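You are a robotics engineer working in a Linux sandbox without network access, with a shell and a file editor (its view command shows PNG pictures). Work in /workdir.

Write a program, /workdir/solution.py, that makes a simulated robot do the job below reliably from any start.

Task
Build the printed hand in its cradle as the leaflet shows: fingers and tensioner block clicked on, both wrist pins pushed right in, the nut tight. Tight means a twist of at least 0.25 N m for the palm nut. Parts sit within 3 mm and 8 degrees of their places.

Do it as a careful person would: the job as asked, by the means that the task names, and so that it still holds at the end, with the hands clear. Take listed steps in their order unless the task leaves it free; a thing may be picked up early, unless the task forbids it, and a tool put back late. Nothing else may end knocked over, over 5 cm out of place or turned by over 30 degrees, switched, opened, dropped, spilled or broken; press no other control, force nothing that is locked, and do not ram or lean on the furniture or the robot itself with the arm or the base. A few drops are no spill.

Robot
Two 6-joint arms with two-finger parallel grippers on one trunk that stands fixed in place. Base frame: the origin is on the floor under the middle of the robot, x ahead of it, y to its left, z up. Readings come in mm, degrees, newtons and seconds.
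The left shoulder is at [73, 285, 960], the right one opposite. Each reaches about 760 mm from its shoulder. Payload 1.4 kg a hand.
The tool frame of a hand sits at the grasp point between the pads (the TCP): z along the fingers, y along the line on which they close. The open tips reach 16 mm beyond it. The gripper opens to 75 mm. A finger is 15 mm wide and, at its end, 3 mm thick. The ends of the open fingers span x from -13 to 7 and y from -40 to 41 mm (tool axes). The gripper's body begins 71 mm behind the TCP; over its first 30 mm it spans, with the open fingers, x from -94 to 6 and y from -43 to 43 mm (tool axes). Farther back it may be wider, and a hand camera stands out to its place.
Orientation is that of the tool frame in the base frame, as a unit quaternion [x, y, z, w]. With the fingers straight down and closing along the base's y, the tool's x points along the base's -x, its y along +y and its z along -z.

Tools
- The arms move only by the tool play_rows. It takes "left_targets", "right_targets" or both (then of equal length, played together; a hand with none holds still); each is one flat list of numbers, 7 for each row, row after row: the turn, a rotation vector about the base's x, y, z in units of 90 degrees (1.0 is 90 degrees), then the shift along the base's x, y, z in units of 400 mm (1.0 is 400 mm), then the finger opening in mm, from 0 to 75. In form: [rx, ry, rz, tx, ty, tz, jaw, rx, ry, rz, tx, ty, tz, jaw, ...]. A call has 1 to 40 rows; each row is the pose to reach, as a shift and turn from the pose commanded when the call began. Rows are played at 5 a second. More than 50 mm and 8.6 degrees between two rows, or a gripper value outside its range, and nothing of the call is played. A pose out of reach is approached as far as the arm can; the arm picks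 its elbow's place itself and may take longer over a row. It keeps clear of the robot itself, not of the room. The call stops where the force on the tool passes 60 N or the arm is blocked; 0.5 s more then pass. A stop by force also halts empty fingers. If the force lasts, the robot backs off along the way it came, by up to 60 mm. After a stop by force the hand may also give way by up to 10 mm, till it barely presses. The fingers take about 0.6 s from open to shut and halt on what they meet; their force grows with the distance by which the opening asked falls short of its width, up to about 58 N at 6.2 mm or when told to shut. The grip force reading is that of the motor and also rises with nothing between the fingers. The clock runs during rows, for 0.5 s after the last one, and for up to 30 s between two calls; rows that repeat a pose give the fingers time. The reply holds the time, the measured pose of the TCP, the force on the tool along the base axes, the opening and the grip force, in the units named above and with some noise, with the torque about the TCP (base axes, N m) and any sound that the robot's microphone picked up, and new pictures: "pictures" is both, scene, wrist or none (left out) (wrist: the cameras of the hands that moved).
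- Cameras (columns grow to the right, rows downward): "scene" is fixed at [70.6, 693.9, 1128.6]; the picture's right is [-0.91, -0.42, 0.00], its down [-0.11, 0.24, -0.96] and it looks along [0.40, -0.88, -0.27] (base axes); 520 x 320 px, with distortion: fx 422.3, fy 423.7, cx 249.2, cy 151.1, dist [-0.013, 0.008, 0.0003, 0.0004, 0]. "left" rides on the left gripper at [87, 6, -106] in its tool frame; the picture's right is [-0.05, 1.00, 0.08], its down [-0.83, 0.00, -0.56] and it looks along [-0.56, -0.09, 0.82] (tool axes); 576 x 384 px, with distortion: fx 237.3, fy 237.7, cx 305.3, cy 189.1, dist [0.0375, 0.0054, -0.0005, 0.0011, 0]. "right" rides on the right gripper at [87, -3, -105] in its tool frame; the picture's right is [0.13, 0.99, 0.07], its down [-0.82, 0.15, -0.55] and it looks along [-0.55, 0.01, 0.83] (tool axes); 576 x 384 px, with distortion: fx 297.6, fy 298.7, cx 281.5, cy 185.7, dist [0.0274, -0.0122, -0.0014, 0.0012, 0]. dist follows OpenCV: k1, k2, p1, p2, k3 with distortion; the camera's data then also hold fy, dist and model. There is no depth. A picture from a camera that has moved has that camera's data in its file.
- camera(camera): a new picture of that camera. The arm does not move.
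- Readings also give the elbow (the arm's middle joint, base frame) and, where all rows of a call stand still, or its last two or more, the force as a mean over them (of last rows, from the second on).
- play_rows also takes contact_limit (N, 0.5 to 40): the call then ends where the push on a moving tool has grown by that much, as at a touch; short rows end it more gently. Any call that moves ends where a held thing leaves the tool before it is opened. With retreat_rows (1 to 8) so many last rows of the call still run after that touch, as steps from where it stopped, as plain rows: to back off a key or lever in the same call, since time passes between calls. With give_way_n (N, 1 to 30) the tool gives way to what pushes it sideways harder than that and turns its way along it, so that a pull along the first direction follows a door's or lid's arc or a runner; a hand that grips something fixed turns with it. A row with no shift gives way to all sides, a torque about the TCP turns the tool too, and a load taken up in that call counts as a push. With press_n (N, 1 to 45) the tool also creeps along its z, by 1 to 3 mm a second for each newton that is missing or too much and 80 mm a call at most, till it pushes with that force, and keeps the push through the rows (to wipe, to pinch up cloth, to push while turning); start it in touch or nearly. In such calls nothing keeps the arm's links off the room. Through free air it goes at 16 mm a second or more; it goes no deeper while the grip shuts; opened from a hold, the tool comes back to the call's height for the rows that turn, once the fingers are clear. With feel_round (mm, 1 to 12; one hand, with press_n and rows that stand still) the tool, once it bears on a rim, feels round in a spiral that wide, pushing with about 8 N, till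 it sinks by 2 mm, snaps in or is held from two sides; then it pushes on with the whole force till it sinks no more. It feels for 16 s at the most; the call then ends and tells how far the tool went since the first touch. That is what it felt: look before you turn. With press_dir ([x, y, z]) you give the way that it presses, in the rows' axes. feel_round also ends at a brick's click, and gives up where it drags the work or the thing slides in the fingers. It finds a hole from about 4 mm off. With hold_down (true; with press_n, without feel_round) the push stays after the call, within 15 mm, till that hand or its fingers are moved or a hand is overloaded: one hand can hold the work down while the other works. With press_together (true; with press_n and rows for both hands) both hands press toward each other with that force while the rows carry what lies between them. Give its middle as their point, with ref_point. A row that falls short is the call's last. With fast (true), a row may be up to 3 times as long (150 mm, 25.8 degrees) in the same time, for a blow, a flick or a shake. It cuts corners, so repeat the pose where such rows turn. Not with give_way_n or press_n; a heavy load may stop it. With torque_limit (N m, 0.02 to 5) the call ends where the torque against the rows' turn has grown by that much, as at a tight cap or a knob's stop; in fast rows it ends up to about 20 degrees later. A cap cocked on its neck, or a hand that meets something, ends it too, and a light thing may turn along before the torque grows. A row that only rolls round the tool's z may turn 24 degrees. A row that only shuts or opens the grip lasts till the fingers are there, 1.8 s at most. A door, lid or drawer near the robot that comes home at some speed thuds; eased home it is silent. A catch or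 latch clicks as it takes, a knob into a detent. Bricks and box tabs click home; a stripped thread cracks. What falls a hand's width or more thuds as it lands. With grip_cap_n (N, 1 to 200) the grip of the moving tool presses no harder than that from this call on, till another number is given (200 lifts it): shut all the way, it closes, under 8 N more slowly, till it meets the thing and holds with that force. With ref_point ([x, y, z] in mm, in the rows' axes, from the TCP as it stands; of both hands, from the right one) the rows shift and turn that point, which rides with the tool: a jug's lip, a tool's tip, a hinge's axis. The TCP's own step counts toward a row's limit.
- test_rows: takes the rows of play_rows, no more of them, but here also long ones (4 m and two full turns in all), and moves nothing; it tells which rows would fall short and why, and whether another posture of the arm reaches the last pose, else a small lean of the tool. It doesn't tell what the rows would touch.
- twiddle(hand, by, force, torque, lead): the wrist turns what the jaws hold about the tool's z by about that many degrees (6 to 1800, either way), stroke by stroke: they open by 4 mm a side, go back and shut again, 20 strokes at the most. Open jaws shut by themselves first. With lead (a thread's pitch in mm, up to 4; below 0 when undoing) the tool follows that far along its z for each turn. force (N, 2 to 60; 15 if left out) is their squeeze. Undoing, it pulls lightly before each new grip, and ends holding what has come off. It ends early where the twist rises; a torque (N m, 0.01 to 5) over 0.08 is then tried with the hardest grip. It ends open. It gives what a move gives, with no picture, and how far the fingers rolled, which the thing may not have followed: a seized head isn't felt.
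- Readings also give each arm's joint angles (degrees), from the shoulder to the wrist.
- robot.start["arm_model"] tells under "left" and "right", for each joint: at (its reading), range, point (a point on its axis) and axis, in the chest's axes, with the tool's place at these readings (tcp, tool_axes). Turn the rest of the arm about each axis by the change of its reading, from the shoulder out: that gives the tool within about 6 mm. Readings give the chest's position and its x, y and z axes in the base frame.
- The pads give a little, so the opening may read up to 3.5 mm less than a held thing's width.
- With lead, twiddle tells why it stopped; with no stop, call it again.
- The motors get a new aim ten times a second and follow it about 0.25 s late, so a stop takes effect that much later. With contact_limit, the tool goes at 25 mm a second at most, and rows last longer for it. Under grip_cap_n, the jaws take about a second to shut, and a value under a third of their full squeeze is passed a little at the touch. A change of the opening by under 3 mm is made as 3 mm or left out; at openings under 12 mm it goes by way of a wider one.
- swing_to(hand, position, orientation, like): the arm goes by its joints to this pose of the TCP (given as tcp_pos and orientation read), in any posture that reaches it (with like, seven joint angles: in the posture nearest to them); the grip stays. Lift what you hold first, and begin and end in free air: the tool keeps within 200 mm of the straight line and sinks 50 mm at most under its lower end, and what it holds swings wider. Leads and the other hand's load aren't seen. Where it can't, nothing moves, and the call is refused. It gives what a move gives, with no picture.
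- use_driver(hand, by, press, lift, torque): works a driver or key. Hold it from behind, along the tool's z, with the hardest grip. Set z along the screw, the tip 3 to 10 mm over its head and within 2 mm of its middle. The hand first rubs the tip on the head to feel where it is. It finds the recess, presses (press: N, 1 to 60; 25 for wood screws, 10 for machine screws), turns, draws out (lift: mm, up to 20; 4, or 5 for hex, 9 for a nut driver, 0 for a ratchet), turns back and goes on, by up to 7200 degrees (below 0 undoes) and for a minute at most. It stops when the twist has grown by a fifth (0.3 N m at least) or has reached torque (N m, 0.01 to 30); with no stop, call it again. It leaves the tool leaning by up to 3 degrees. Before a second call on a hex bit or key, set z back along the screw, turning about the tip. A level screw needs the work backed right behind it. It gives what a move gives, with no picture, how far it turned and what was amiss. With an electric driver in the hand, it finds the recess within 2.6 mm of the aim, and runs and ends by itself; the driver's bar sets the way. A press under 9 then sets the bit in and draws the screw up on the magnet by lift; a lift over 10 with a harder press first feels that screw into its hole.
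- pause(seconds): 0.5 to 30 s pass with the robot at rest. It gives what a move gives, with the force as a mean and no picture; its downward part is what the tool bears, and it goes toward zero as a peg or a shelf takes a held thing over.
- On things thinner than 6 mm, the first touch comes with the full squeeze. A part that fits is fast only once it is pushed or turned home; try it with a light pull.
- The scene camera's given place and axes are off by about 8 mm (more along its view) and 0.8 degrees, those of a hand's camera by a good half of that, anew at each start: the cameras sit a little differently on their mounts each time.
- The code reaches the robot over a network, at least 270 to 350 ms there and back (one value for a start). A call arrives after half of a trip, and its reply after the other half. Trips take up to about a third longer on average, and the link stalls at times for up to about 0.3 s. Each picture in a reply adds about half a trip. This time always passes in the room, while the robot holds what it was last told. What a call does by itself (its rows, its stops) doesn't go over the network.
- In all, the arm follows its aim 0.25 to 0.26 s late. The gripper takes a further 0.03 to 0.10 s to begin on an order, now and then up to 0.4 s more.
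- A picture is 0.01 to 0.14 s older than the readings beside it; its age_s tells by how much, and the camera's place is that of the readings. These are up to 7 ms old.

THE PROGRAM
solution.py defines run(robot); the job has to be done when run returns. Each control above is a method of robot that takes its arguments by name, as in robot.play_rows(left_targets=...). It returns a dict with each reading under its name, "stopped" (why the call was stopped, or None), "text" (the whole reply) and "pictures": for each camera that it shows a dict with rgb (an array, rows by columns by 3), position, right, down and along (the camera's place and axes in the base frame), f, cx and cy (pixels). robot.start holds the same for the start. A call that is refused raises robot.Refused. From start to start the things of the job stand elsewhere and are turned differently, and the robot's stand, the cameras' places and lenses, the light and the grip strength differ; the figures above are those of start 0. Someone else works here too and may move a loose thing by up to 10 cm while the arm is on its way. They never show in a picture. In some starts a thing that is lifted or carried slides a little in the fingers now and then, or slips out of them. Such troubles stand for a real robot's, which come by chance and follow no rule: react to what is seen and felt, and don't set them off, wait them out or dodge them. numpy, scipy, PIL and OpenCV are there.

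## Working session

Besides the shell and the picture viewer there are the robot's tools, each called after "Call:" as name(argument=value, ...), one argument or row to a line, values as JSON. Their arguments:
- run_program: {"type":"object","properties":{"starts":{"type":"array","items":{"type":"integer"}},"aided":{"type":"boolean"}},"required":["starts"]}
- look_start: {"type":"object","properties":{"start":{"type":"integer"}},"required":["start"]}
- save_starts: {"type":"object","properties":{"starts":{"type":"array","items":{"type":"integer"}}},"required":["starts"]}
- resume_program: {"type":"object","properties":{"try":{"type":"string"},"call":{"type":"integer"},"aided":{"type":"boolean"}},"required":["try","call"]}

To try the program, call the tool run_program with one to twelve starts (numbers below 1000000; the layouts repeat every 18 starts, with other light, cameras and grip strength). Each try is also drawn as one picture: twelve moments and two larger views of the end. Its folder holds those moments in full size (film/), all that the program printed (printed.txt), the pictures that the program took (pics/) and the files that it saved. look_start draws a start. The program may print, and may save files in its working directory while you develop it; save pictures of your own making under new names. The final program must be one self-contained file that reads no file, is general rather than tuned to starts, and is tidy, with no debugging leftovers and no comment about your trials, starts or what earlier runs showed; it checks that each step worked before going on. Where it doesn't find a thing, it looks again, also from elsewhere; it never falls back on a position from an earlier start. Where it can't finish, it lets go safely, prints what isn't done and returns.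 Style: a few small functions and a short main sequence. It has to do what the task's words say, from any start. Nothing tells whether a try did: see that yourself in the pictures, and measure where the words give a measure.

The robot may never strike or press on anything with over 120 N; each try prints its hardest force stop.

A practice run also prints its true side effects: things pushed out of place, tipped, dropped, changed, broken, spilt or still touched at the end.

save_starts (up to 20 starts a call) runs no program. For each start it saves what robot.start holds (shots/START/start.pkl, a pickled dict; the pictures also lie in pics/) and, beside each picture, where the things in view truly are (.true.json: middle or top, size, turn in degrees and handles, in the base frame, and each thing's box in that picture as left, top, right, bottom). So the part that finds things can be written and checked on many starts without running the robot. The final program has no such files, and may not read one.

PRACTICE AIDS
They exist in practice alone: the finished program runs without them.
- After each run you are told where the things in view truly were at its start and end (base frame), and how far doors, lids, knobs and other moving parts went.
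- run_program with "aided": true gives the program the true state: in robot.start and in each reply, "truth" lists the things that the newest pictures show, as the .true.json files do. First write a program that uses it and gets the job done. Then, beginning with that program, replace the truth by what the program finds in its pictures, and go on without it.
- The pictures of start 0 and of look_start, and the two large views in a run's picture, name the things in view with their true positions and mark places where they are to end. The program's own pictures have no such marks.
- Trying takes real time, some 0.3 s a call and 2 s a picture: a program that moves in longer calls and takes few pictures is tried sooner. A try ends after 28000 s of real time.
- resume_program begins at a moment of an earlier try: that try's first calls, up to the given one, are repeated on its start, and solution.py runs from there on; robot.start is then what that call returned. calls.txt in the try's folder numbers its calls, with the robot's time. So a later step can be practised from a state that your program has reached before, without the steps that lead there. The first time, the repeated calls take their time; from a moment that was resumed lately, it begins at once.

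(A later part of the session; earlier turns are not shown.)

```bash
cd /workdir; cat dev/build.sh; cat dev/replay.py
```

```text
#!/bin/bash
cd /workdir; cat src/[0-9]*.py > solution.py
for f in "$@"; do if [ $f = dev ]; then cat dev/harness.py >> solution.py; else cat $f >> solution.py; fi; done
python3 -m py_compile solution.py
# offline replay of a logged run with the current solution.py (dev build). b=replay('008_start18', 38) stops before call 39.
import sys,pickle,json,zlib
exec(compile(open('/workdir/solution.py').read(),'solution.py','exec'))
class Stop(BaseException): pass
def records(name):
    f=open(f'/workdir/runs/{name}/log.pkl','rb')
    while True:
        try: yield pickle.loads(zlib.decompress(pickle.load(f)))
        except EOFError: return
class Replay:
    replay=1
    class Refused(Exception): pass
    def __init__(s,name,last): s.it=records(name); s.start=next(s.it)[2]; s.n=0; s.last=last
    nxt=None; prev=None
    def peek(s):
        if s.nxt is None:
            try: s.nxt=next(s.it)
            except StopIteration: raise Stop()
        return s.nxt
    def take(s):
        out=s.peek(); s.nxt=None; s.n+=1; LOG.n=s.n-1
        if s.n>s.last: raise Stop()
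        if out[0]!='camera': s.prev=out[2]
        return out[2]
    def __getattr__(s,name):
        def call(**kw):
            if name=='camera':
                while s.peek()[0]!='camera': B.arm.note(s.take())
                return s.take()
            nm,k,r=s.peek()
            if 'grip_cap_n' in kw:
                while nm=='play_rows' and 'grip_cap_n' not in k: B.arm.note(s.take()); nm,k,r=s.peek()
            if nm==name and ('grip_cap_n' in k)==('grip_cap_n' in kw): return s.take()
            LOG.n=s.n-1
            return {**(s.prev or s.start),'stopped':None}
        return call
_init=Builder.__init__
def _init2(b,r): globals()['B']=b; _init(b,r)
Builder.__init__=_init2
_plan0=plan
def replay(name,last=10**9):
    import re
    R={int(m[0]):list(map(float,m[1].split())) for m in re.findall(r'#(\d+) t=\d+ PLAN.*relay \[(.*)\]',open(f'/workdir/runs/{name}/log.txt').read())}
    def plan2(*a):
        g,relay=_plan0(*a); r=R.get(LOG.n)
        if relay is not None and r and norm(relay[:2,3]-r[:2])>3: relay=at(*r[:2],0,r[3]-yaw_of(relay))@at(*-relay[:2,3])@relay
        return g,relay
    globals()['plan']=plan2
    try: run(Replay(name,last))
    except Stop: pass
    return B
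def overlay(w,view,things=None,k=2,crop=None,poses=None):
    im=cv2.resize(view.rgb.astype(np.uint8),None,fx=k,fy=k,interpolation=cv2.INTER_CUBIC)
    for t in things or w.things:
        if t.frame:
            seen=w.seen_from(view,t.pose()); idx,_=w.open_edges(view,t,seen)
            for u,v in (view.pixels(moved(seen,t.shape.points[idx]))+.5)*k-.5: im[min(int(round(v)),im.shape[0]-1),min(int(round(u)),im.shape[1]-1)]=(0,255,255)
    return im if crop is None else im[crop[1]*k:crop[3]*k,crop[0]*k:crop[2]*k]
def show(ims,cols=2,out='/workdir/v/a.png'):
    ims=list(ims); h=max(i.shape[0] for i in ims); w=max(i.shape[1] for i in ims)
    S=np.zeros((h*((len(ims)+cols-1)//cols),w*min(cols,len(ims)),3),np.uint8)
    for i,im in enumerate(ims): S[i//cols*h:i//cols*h+im.shape[0],i%cols*w:i%cols*w+im.shape[1]]=im
    cv2.imwrite(out,S[...,::-1])
```

```bash
cd /workdir && cat src/40_arm.py
```

```text
# ---------------------------------------------------------------- arms

SET_OFF, UPPER_ARM, FOREARM, WRIST, TOOL = 20.0, 264.0, 252.2, 74.0, np.array([44, 0, 166.3])
LIMITS = np.array([[-140, -85, 13, -86.5, -85, -116], [140, 115, 158, 86.5, 85, 116]])
STIFFNESS = np.array([80, 80, 80, 10, 10, 10]) * np.pi / 180  # N m a degree
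FRICTION = np.array([0.26, 0.29, 0.41, 0.33, 0.33, 0.24])  # how far a moving joint without load trails its aim
TAKE_UP = np.array([0.19, 0.08, 0.16, 0.5, 0.14, 0.12])  # the turn over which its friction changes sides
PAD, FINGERTIP = np.array([[-2, 0, 8], [5.7, 0, 14.2]])
OUT_OF_REACH = 'a pose was out of reach'


def forward(q):
    """The tool's pose, seen from the arm's foot, at joint angles q."""
    lean = np.cumsum(q[1:4])
    wrist = np.array([UPPER_ARM, FOREARM, WRIST]) @ np.exp(1j * np.radians(lean))
    return (at(yaw=q[0]) @ pose((0, lean[2], 0), (SET_OFF + wrist.imag, 0, wrist.real))
            @ pose((q[4], 0, 0)) @ at(yaw=q[5]) @ at(*TOOL))


def inverse(T):
    """Joint angles for one or many tool poses. Out of reach, the elbow is past its limit."""
    x, y, z = np.moveaxis(T[..., :3, 3] - T[..., :3, :3] @ TOOL, -1, 0)
    bearing = np.arctan2(y, x)
    axes = (T[..., 0, :3] + 1j * T[..., 1, :3]) * np.exp(-1j * bearing)[..., None]
    lean = np.arctan2(axes[..., 2].real, T[..., 2, 2])
    reach = z + 1j * (np.hypot(x, y) - SET_OFF) - WRIST * np.exp(1j * lean)
    elbow = np.arccos(np.clip((abs(reach) ** 2 - UPPER_ARM ** 2 - FOREARM ** 2) / (2 * UPPER_ARM * FOREARM), -1, 0.975))
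    shoulder = np.angle(reach / (UPPER_ARM + FOREARM * np.exp(1j * elbow)))
    return np.degrees(np.stack([bearing, shoulder, elbow, (lean - shoulder - elbow + np.pi) % (2 * np.pi) - np.pi,
                                -np.arcsin(axes[..., 2].imag), np.arctan2(axes[..., 0].imag, axes[..., 1].imag)], -1))


def lead(q, force, point, torque=0):
    """How far past q the joints have to aim for a force at a point and a torque about z, all in the tool's frame."""
    steps = np.array([twist(inv(forward(q) @ at(*point)) @ forward(q + step) @ at(*point)) for step in np.degrees(np.eye(6) / 1000)])
    return (steps[:, 3:] @ force + 1000 * np.radians(steps[:, 2]) * torque) / STIFFNESS


def strain(q):
    """A cost that grows as the joints near their limits, and is endless beyond them."""
    room = np.minimum(q - LIMITS[0], LIMITS[1] - q) / (1, 1, 2.5, 1, 1, 1)
    return np.where(room.min(-1) < 2, np.inf, 12 * (ramp(room, 14, 2) ** 2).sum(-1))


def sag(q):
    """How far the joints give under the arm's own weight."""
    upper, fore, hand = np.moveaxis(np.sin(np.radians(np.cumsum(q[..., 1:4], axis=-1))), -1, 0)
    return np.multiply.outer(0.3 * upper + 0.17 * fore, np.eye(6)[1]) + np.multiply.outer(0.45 * hand, np.eye(6)[3])


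def camera_pose(data):
    T = at(*data['position'])
    T[:3, :3] = Rotation.from_matrix(np.transpose([data['right'], data['down'], data['along']])).as_matrix()
    return T


class Trouble(Exception):
    """A step did not work."""


class Arm:
    """One arm. Its poses are true ones: the readings, corrected by what the camera has seen."""

    def __init__(self, robot, side, estimate, sounds):
        self.robot, self.side, self.estimate, self.sounds = robot, side, estimate, sounds
        self.foot = Frame(estimate, None, at(60, 300 if side == 'left' else -300, 960), (0.3, 0.5, 0.1, 12, 12, 4))
        self.offsets = estimate.unknowns(0.8, 0.8, 0.8, 3, 3, 3)
        self.q, self.drag, self.bias = np.zeros((3, 6))
        self.note(robot.start)
        self.aim, self.jaw, self.view, self.astray = self.q, 75, None, False
        bracket = inv(self.foot.base @ forward(self.q)) @ camera_pose(robot.start['pictures'][side])
        self.bracket = Frame(estimate, None, bracket, (0.4, 0.4, 0.4, 8, 8, 15))
        home = np.array([0, 20, 75, 85, 0, 0])
        estimate.learn(self.unknowns(), lambda: np.r_[(self.real(home) - self.foot.base @ forward(home))[:3, 3] / 3, 0, 0, 0])

    def note(self, reply):
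        T = at(*reply[self.side + '_tcp_pos'])
        T[:3, :3] = Rotation.from_quat(reply[self.side + '_orientation']).as_matrix()
        q = inverse(inv(self.foot.base) @ T)
        self.q, self.drag, self.opening = q, self.drags([q])[0], reply[self.side + '_opening']
        self.force, self.torque = np.array([reply[self.side + '_ft_force'], reply[self.side + '_wrist_torque']])
        self.posture = list(map(float, reply[self.side + '_joint angles']))
        self.sounds.update(sound for sound in ('snap', 'pop') if sound in reply.get('heard', ''))
        return reply

    def drags(self, path):
        """How far friction holds each joint back along a path from here."""
        drags = [self.drag]
        for q, turn in zip(path, np.diff([self.q, *path], axis=0)):
            load = sag(q) * np.eye(6)[1]
            full = np.sign(turn) * (FRICTION + 1.55 * load) - 0.5 * load
            drags.append(full + (drags[-1] - full) * np.exp(-abs(turn) / TAKE_UP))
        return np.array(drags[1:])

    def unknowns(self):
        return np.r_[self.foot.own, self.offsets]

    def real(self, q):
        return self.foot.pose() @ forward(q + self.estimate.x[self.offsets] + sag(q))

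    def find_camera(self, data):
        """Learns from the fingers in a picture how the camera sits on its bracket."""
        picture, jaws = Picture(data), Shape(jaw_solids(self.side, self.opening))
        seen = inv(self.bracket.base)
        poses = shifted(seen, around(12, 1), around(12, 1), around(26, 2))
        index = jaws.edges(self.bracket.base[:3, 3], 400)
        seen = poses[picture.agreement(jaws, poses, index, 2).argmax()]
        for _ in range(2):
            seen, _ = picture.fit(jaws, seen, jaws.edges(inv(seen)[:3, 3]), (0.4, 0.4, 0.4, 5, 5, 5))
        self.estimate.learn(self.bracket.own, lambda: twist(self.bracket.pose() @ seen) / 0.2)
        self.estimate.solve()

    def photograph(self):
        self.view = View(self, self.robot.camera(camera=self.side)['pictures'][self.side], self.opening)
        return self.view

    def correction(self):
        return self.view.tool.local() if self.view else np.eye(4)

    def tool(self):
        return self.real(self.q) @ self.correction()

    def joints(self, T):
        q = inverse(inv(self.foot.pose()) @ T @ inv(self.correction()))
        return q - sag(q) - self.estimate.x[self.offsets]

    def strain(self, T):
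        """The cost of a pose, which has to be within reach both as it is read and as it truly is."""
        q = self.joints(T)
        q[..., 2] = np.minimum(q[..., 2], inverse(inv(self.foot.base) @ T)[..., 2])
        return strain(q)

    def play(self, aims, **options):
        """Sends the arm through the given joint angles. Returns why it did not get to the last, if so."""
        start, poses = forward(self.aim), []
        for a, b in itertools.pairwise([self.aim, *aims]):
            step = twist(inv(forward(a)) @ forward(b))
            poses += map(forward, np.linspace(a, b, int(max(norm(step[:3]) / 8.3, norm(step[3:]) / 45)) + 2)[1:])
        rows = [[*twist(T @ inv(start))[:3] / 90, *(T - start)[:3, 3] / 400, self.jaw] for T in poses]
        reply = self.note(self.robot.play_rows(**{self.side + '_targets': np.ravel(rows).tolist()}, **options))
        mishap = reply['stopped'] or any(key.startswith(self.side + ' hand') for key in reply) and OUT_OF_REACH
        self.aim = aims[-1]
        if mishap:
            self.steady()
        return mishap

    def steady(self):
        """Makes the pose that the arm has got to the commanded one, which a call that ends early leaves open."""
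        T, self.aim, self.astray = self.foot.base @ forward(self.q), self.q, True
        with contextlib.suppress(self.robot.Refused):
            self.note(self.robot.swing_to(hand=self.side, position=T[:3, 3].tolist(), like=self.posture,
                                          orientation=Rotation.from_matrix(T[:3, :3]).as_quat().tolist()))
            self.astray = False

    def follow(self, waypoints, pace=32):
        """Moves through free air by way of the given joint angles. Tells whether all were within reach."""
        path = []
        for a, b in itertools.pairwise([self.q, *np.clip(waypoints, *LIMITS)]):
            steps = [twist(inv(A) @ B) for A, B in itertools.pairwise(map(forward, np.linspace(a, b, 6)))]
            count = 5 * max(max(norm(step[:3]) / 7, norm(step[3:]) / pace) for step in steps)
            path += list(np.linspace(a, b, int(count) + 2)[1:])
        for batch in np.array_split(path + self.drags(path) + self.bias, len(path) // 20 + 1):
            mishap = self.play(batch)
            if mishap is OUT_OF_REACH:
                return False
            if mishap:
                raise Trouble(mishap)
        self.bias = 0.65 * self.bias + 0.23 * np.clip(self.aim - self.q - self.drag, -2, 2) * (len(path) < 6)
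        return True

    def glide(self, T):
        start = self.tool()
        step = twist(inv(start) @ T)
        shares = np.linspace(0, 1, int(norm(step[3:]) / 12) + 2)[1:]
        return self.follow([self.joints(start @ untwist(step * share)) for share in shares])

    def rise(self, height):
        self.glide(at(z=height) @ self.tool())
        if self.astray:
            self.steady()

    def settle(self, T, within):
        """Moves to a pose till the tool is within the given distance, or distances along x, y and z."""
        for leeway in (1, 1, 1, 1, 1, 1, 1.3, 1.6, 2, 3):
            if norm((self.tool() - T)[:3, 3] / within) < leeway and near(self.tool(), T, 7, leeway) or not self.glide(T):
                break
        if not near(self.tool(), T, 7, 3):
            raise Trouble('the hand was held up')

    def pushing(self, q, force, point):
        """The lead for a force, which is made to lean outwards where the aim would otherwise turn too far from the hand."""
        q, outward = q + self.estimate.x[self.offsets], at(yaw=q[0])[:3, 0] * norm(force)
        for slant in np.linspace(0, 0.36, 13):
            ahead = lead(q, (force + slant * outward) @ forward(q)[:3, :3], point)
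            turn = norm(twist(inv(forward(q)) @ forward(q + ahead))[:3])
            if turn < 26:
                return ahead
        return ahead * min(1, 29 / turn)

    def press(self, T, force=0, points=(PAD,), rows=4, way=Z):
        """Moves to a pose where the tool may touch something, and pushes against a way at points of the tool in turn."""
        q = self.joints(T)
        first, *others = q + self.drags([q])[0] + self.bias + [self.pushing(q, -force * way, point) for point in points]
        rows = max(rows, min(int(abs(first - self.aim).max() / 1.5), 16))
        return self.play([*np.linspace(self.aim, first, rows + 1)[1:], *others])

    def creep(self, T, offset):
        """Moves in a straight line from an offset towards a pose, till it is there or bears lightly on something."""
        way = unit(offset)
        for share in np.linspace(1, 0, int(norm(offset) / 4) + 2)[1:]:
            goal = at(*share * offset) @ T
            self.press(goal, rows=1)
            error = (self.tool() - goal)[:3, 3]
            if error @ way > 4:
                break
            self.bias -= 0.3 * (self.joints(at(*error * (1 - way * Z)) @ goal) - self.joints(goal))
        self.press(goal, 4 if error @ way > 4 else 4 * way[2], way=way)

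    def snap_in(self, forces, points):
        """Presses down harder and harder, with the load wandering along the given points, till something snaps."""
        T = self.tool()
        for force in forces:
            if 'snap' in self.sounds or self.press(T, force, moved(inv(T), points)) or norm(self.force) > 55:
                break
        self.press(T)

    def turn(self, poses, torque):
        """Moves through the given poses with a light push along the fingers and a torque about them."""
        path = self.joints(poses)
        return self.play(path + self.drags(path) + self.bias + [lead(q, 5 * Z, (0, 0, 0), torque) for q in path])

    def aloft(self, T):
        """A pose over T from which the arm can swing round, clear of the table's things and of the trunk."""
        spot = (T - self.foot.base)[:2, 3]
        spot = self.foot.base[:2, 3] + unit(spot) * np.clip(norm(spot), 280, 430)
        return at(*spot - T[:2, 3], max(0, 900 - T[2, 3])) @ T

    def travel(self, T):
        start = self.tool()
        waypoints = [T] if near(start, T, 70, 25) else [self.aloft(start), self.aloft(T), T]
        self.follow(self.joints(np.array(waypoints)))

    def park(self):
        rest = self.real(np.array([70 if self.side == 'left' else -70, 16, 80, 82, 0, 0]))
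        if not near(self.tool(), rest, 30, 10):
            self.travel(rest)

    def grip(self, jaw, force=200):
        self.jaw = min(jaw, 75)
        self.play([self.aim] * 3, grip_cap_n=force)
```

```bash
cd /workdir && cat dev/harness.py; cat dev/ed.py; cat dev/brief.py; cat dev/seg.sh
```

```text
# ================= development harness
import pickle, sys, time, traceback, zlib
np.set_printoptions(suppress=True, precision=1, linewidth=200)
_run = run; ONLY = None
def _f(v, p=1): return '[' + ' '.join('%.*f' % (p, x) for x in v) + ']'
class Enough(BaseException): pass
class Logged:
    def __init__(s, robot):
        s.r, s.start, s.Refused, s.n, s.truth = robot, robot.start, robot.Refused, 0, None
        s.f = None if getattr(robot, 'replay', 0) == 1 else open('log.pkl', 'wb'); s.put('start', {}, robot.start)
    def put(s, name, kw, r):
        if s.f: pickle.dump(zlib.compress(pickle.dumps((name, kw, r)), 1), s.f); s.f.flush()
    def __getattr__(s, name):
        def call(**kw):
            if s.n > (900 if ONLY else 2300) or time.time() - T0 > 6600: raise Enough()
            r = getattr(s.r, name)(**kw); s.n += 1; s.put(name, kw, r); s.last = r
            if r.get('truth') and r.get('pictures'): s.truth = r['truth']
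            extra = [l for l in r['text'].split('\n') if not l.startswith(('t:', 'left_', 'right_', 'chest', 'left joints', 'right joints', 'picture', 'truth', 'stops so'))] if name != 'camera' else []
            o = {k: v for k, v in kw.items() if 'targets' not in k and k != 'press_dir'}
            if extra:
                h = kw.get('hand') or ('left' if 'left_targets' in kw else 'right')
                print(f'    #{s.n} {name} F={r.get(h + "_ft_force")} w={r.get(h + "_opening")}', ' | '.join(extra)[:300])
            return r
        return call
def _wrap(owner, name, after):
    f = getattr(owner, name) if owner else globals()[name]
    def g(*a, **k):
        out = f(*a, **k); after(out, *a); return out
    setattr(owner, name, g) if owner else globals().__setitem__(name, g)
def _truth(w, p):
    if not LOG.truth or not p.frame: return ''
    m = w.middle(p); t = min(LOG.truth, key=lambda t: norm(np.array(t['centre']) - m) + 30 * (p.name.split()[-1] not in t['name']))
    return f"| true {_f(np.array(t['centre']) - m)} {t['yaw']:.0f} {t.get('tilt')}" if p.name.split()[-1] in t['name'] else ''
def _pose(T): return _f(np.r_[T[:3, 3], yaw_of(T), np.degrees(np.arccos(np.clip(T[2, 2], -1, 1)))], 0)
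def _plan(out, w, arms, p, c):
    g, relay = out
    print(f'#{LOG.n} t={time.process_time():.0f} PLAN {p.name} at', _pose(p.pose()), *([g.arm.side, 'cost %.0f w %.0f' % (g.cost, g.width), 'lean %.0f' % np.degrees(np.arcsin(-(p.pose() @ g.hold)[2, 0])), g.slack if any(g.slack) else ''] if g else ['NONE']), '' if relay is None else f'relay {_pose(relay)}')
_wrap(None, 'plan', _plan)
_wrap(World, 'find', lambda out, w, t, views, *a: len(views) < 18 and print(f'  #{LOG.n} find {t.name} {len(views)}v {t.score:.2f}', _pose(t.pose()) if out else 'NOT FOUND', _truth(w, t)))
def _track(out, w, v, t, *a):
    t.seen = out
    if out:
        a, b = moved(out.pose, t.shape.middle), moved(w.seen_from(v, t.pose()), t.shape.middle)
        t.news = 'e=%.2f c=%.2f lat %.1f ray %.1f rot %.1f' % (out.edges, out.colours, norm(np.cross(a, unit(b))), norm(a) - norm(b), norm(twist(inv(out.pose) @ w.seen_from(v, t.pose()))[:3]))
    else: t.news = 'unseen'
_wrap(World, 'track', _track)
_wrap(Builder, 'confirm', lambda out, b, p: print(f'  #{LOG.n} confirm {out} {p.news}', _truth(b.world, p)))
_wrap(Builder, 'inspect_hold', lambda out, b, p, *a: print(f'  #{LOG.n} hold w={b.arm.opening} {p.news}', _f(twist(p.frame.local() @ b.grasp.hold)), _truth(b.world, p)))
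def _off(b, p): return _f(twist(inv(b.seat(p)) @ p.pose()))
_wrap(Builder, 'lower', lambda out, b, p, *a: print(f'  #{LOG.n} LOWER {p.name}', _off(b, p), 'base', _off(b, p.base) if p.base is not b.cradle else ''))
_wrap(Builder, 'mount', lambda out, b, p, *a: print(f'  #{LOG.n} RESULT {p.name} {p.news}', _off(b, p), _truth(b.world, p)))
_wrap(Builder, 'fasten', lambda out, b, p: print(f'  #{LOG.n} FAST {p.name} True real={time.time() - T0:.0f}'))
_wrap(None, 'plan_bridge', lambda out, *a: print(f'  #{LOG.n} BRIDGE', out[0].side, '[%.0f]' % out[2], _f(out[0].joints(out[1]), 0)))
_wrap(Builder, 'wind', lambda out, b, c, w: print(f'  #{LOG.n} WIND {out:.2f} z={b.parts[13].places[0][2, 3]:.1f}', *TQ) or TQ.clear()); TQ = []
_wrap(Arm, 'turn', lambda out, arm, poses, *a: TQ.append('%d:%.0f/%.0f' % (len(poses), 100 * arm.torque[2], norm((arm.tool() - poses[-1])[:3, 3]))))
def _press(out, arm, T, force=0, *a):
    if force > 4.5: print(f'      #{LOG.n} press {force:.0f}', _f(arm.force, 0), _f(arm.torque, 2), _f(twist(inv(T) @ arm.tool())), *map(str.upper, arm.sounds))
_wrap(Arm, 'press', _press)
T0 = time.time()
_add = Builder.add
def _add2(b, p):
    if p.base is not b.cradle and not p.base.mounted or ONLY and not any(word in p.name for word in ONLY): return
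    try: return _add(b, p)
    except Trouble: print('NOT DONE', p.name)
    except Exception: traceback.print_exc(file=sys.stdout); raise Enough()
    if b.grasp: b.recover(p)
_dh = Builder.drive_home
Builder.drive_home = lambda b, pins: all(p.mounted for p in pins) and _dh(b, pins)
_wrap(Builder, 'gauge', lambda out, b, v, p: print(f'  #{LOG.n} GAUGE {p.name} {out:.1f} e={p.score:.2f}', 'cuff', _off(b, p.base), _truth(b.world, p)))
_wrap(Builder, 'tap', lambda out, b, p, *a: print(f'  #{LOG.n} TAP {p.name}'))
_wrap(Builder, 'tug', lambda out, b, p: print(f'  #{LOG.n} TUG {p.name} {out}'))
Builder.add = _add2
_wrap(Builder, 'take_stock', lambda out, b: print('STOCK scale %.3f level %.1f' % (b.world.scale, b.world.level), _pose(b.cradle.pose()), _pose(b.world.things[-1].pose()), ' '.join('%.2f' % p.score if p.frame else 'NO:' + p.name for p in b.parts)))
_wrap(Builder, '__init__', lambda out, b, *a: globals().__setitem__('B', b))
def run(robot):
    global LOG
    LOG = Logged(robot); out = sys.stdout
    if LOG.f: sys.stdout = open('log.txt', 'w', buffering=1)
    try: _run(LOG)
    except Enough: print('ENOUGH Error')
    except Exception: traceback.print_exc(file=sys.stdout)
    finally: sys.stdout = out
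def edit(path,*pairs):
    path='/workdir/'+path; s=open(path).read()
    for old,new in pairs:
        if isinstance(old,tuple):
            a=s.index(old[0]); b=s.index(old[1],a) if old[1] else len(s); s=s[:a]+new+s[b:]
        else:
            assert s.count(old)==1,(path,old,s.count(old)); s=s.replace(old,new)
    open(path,'w').write(s)
# one line per start: per part: relays, troubles, result
import sys,re,glob
for f in sorted(glob.glob(f'/workdir/runs/{sys.argv[1]}*/log.txt')):
    out=[];cur=None
    for l in open(f):
        if l.startswith('STOCK'): out.append(' '.join(re.findall(r'NO:[a-z ]+',l)))
        elif m:=re.match(r'#(\d+) t=\d+ PLAN (.*?) at',l):
            n=''.join(w[0] for w in m[2].split()) if ' ' in m[2] else m[2]
            out.append('+' if n==cur else f' | {m[1]} {n}'); cur=n
        elif m:=re.match(r'([a-z ]+): (.*)',l): out.append(f' <{m[2][-14:]}>')
        elif 'LOWER' in l: out.append('L')
        elif 'BRIDGE' in l: out.append('B')
        elif 'WIND' in l: out.append('w')
        elif 'TAP' in l: out.append('t')
        elif 'TUG' in l: out.append('U' + l.split()[-1][0])
        elif m:=re.search(r'GAUGE (\w).* pin (\S+)',l): out.append(f' {m[1]}{m[2]}')
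        elif 'NOT DONE' in l: out.append(' FAIL')
        elif 'confirm False' in l: out.append('?')
        elif 'FAST' in l: out.append('.' if 'True' in l else ' FAIL')
        elif 'Error' in l: out.append(' '+l.strip()[:60])
        elif 'left the tool' in l: out.append('D')
        elif 'blocked' in l: out.append('b')
        if m:=re.search(r'heard: (\w+)',l): out.append('s' if m[1]=='snap' else f'({m[1]})')
    print(f.split('/')[-2][9:]+':',''.join(out))
#!/bin/bash
# dev/seg.sh RUN first last [grep -v pattern]: log lines of those calls
awk -v a=$2 -v b=$3 '{if (match($0,/#[0-9]+/)) n=substr($0,RSTART+1,RLENGTH-1)+0} n>=a && n<=b' /workdir/runs/$1/log.txt | grep -v "${4:-zzzz}" | sed 's/^ *//; s/; the commanded pose is now the measured one//; s/stopped in row/row/' | cut -c1-${W:-160}
```

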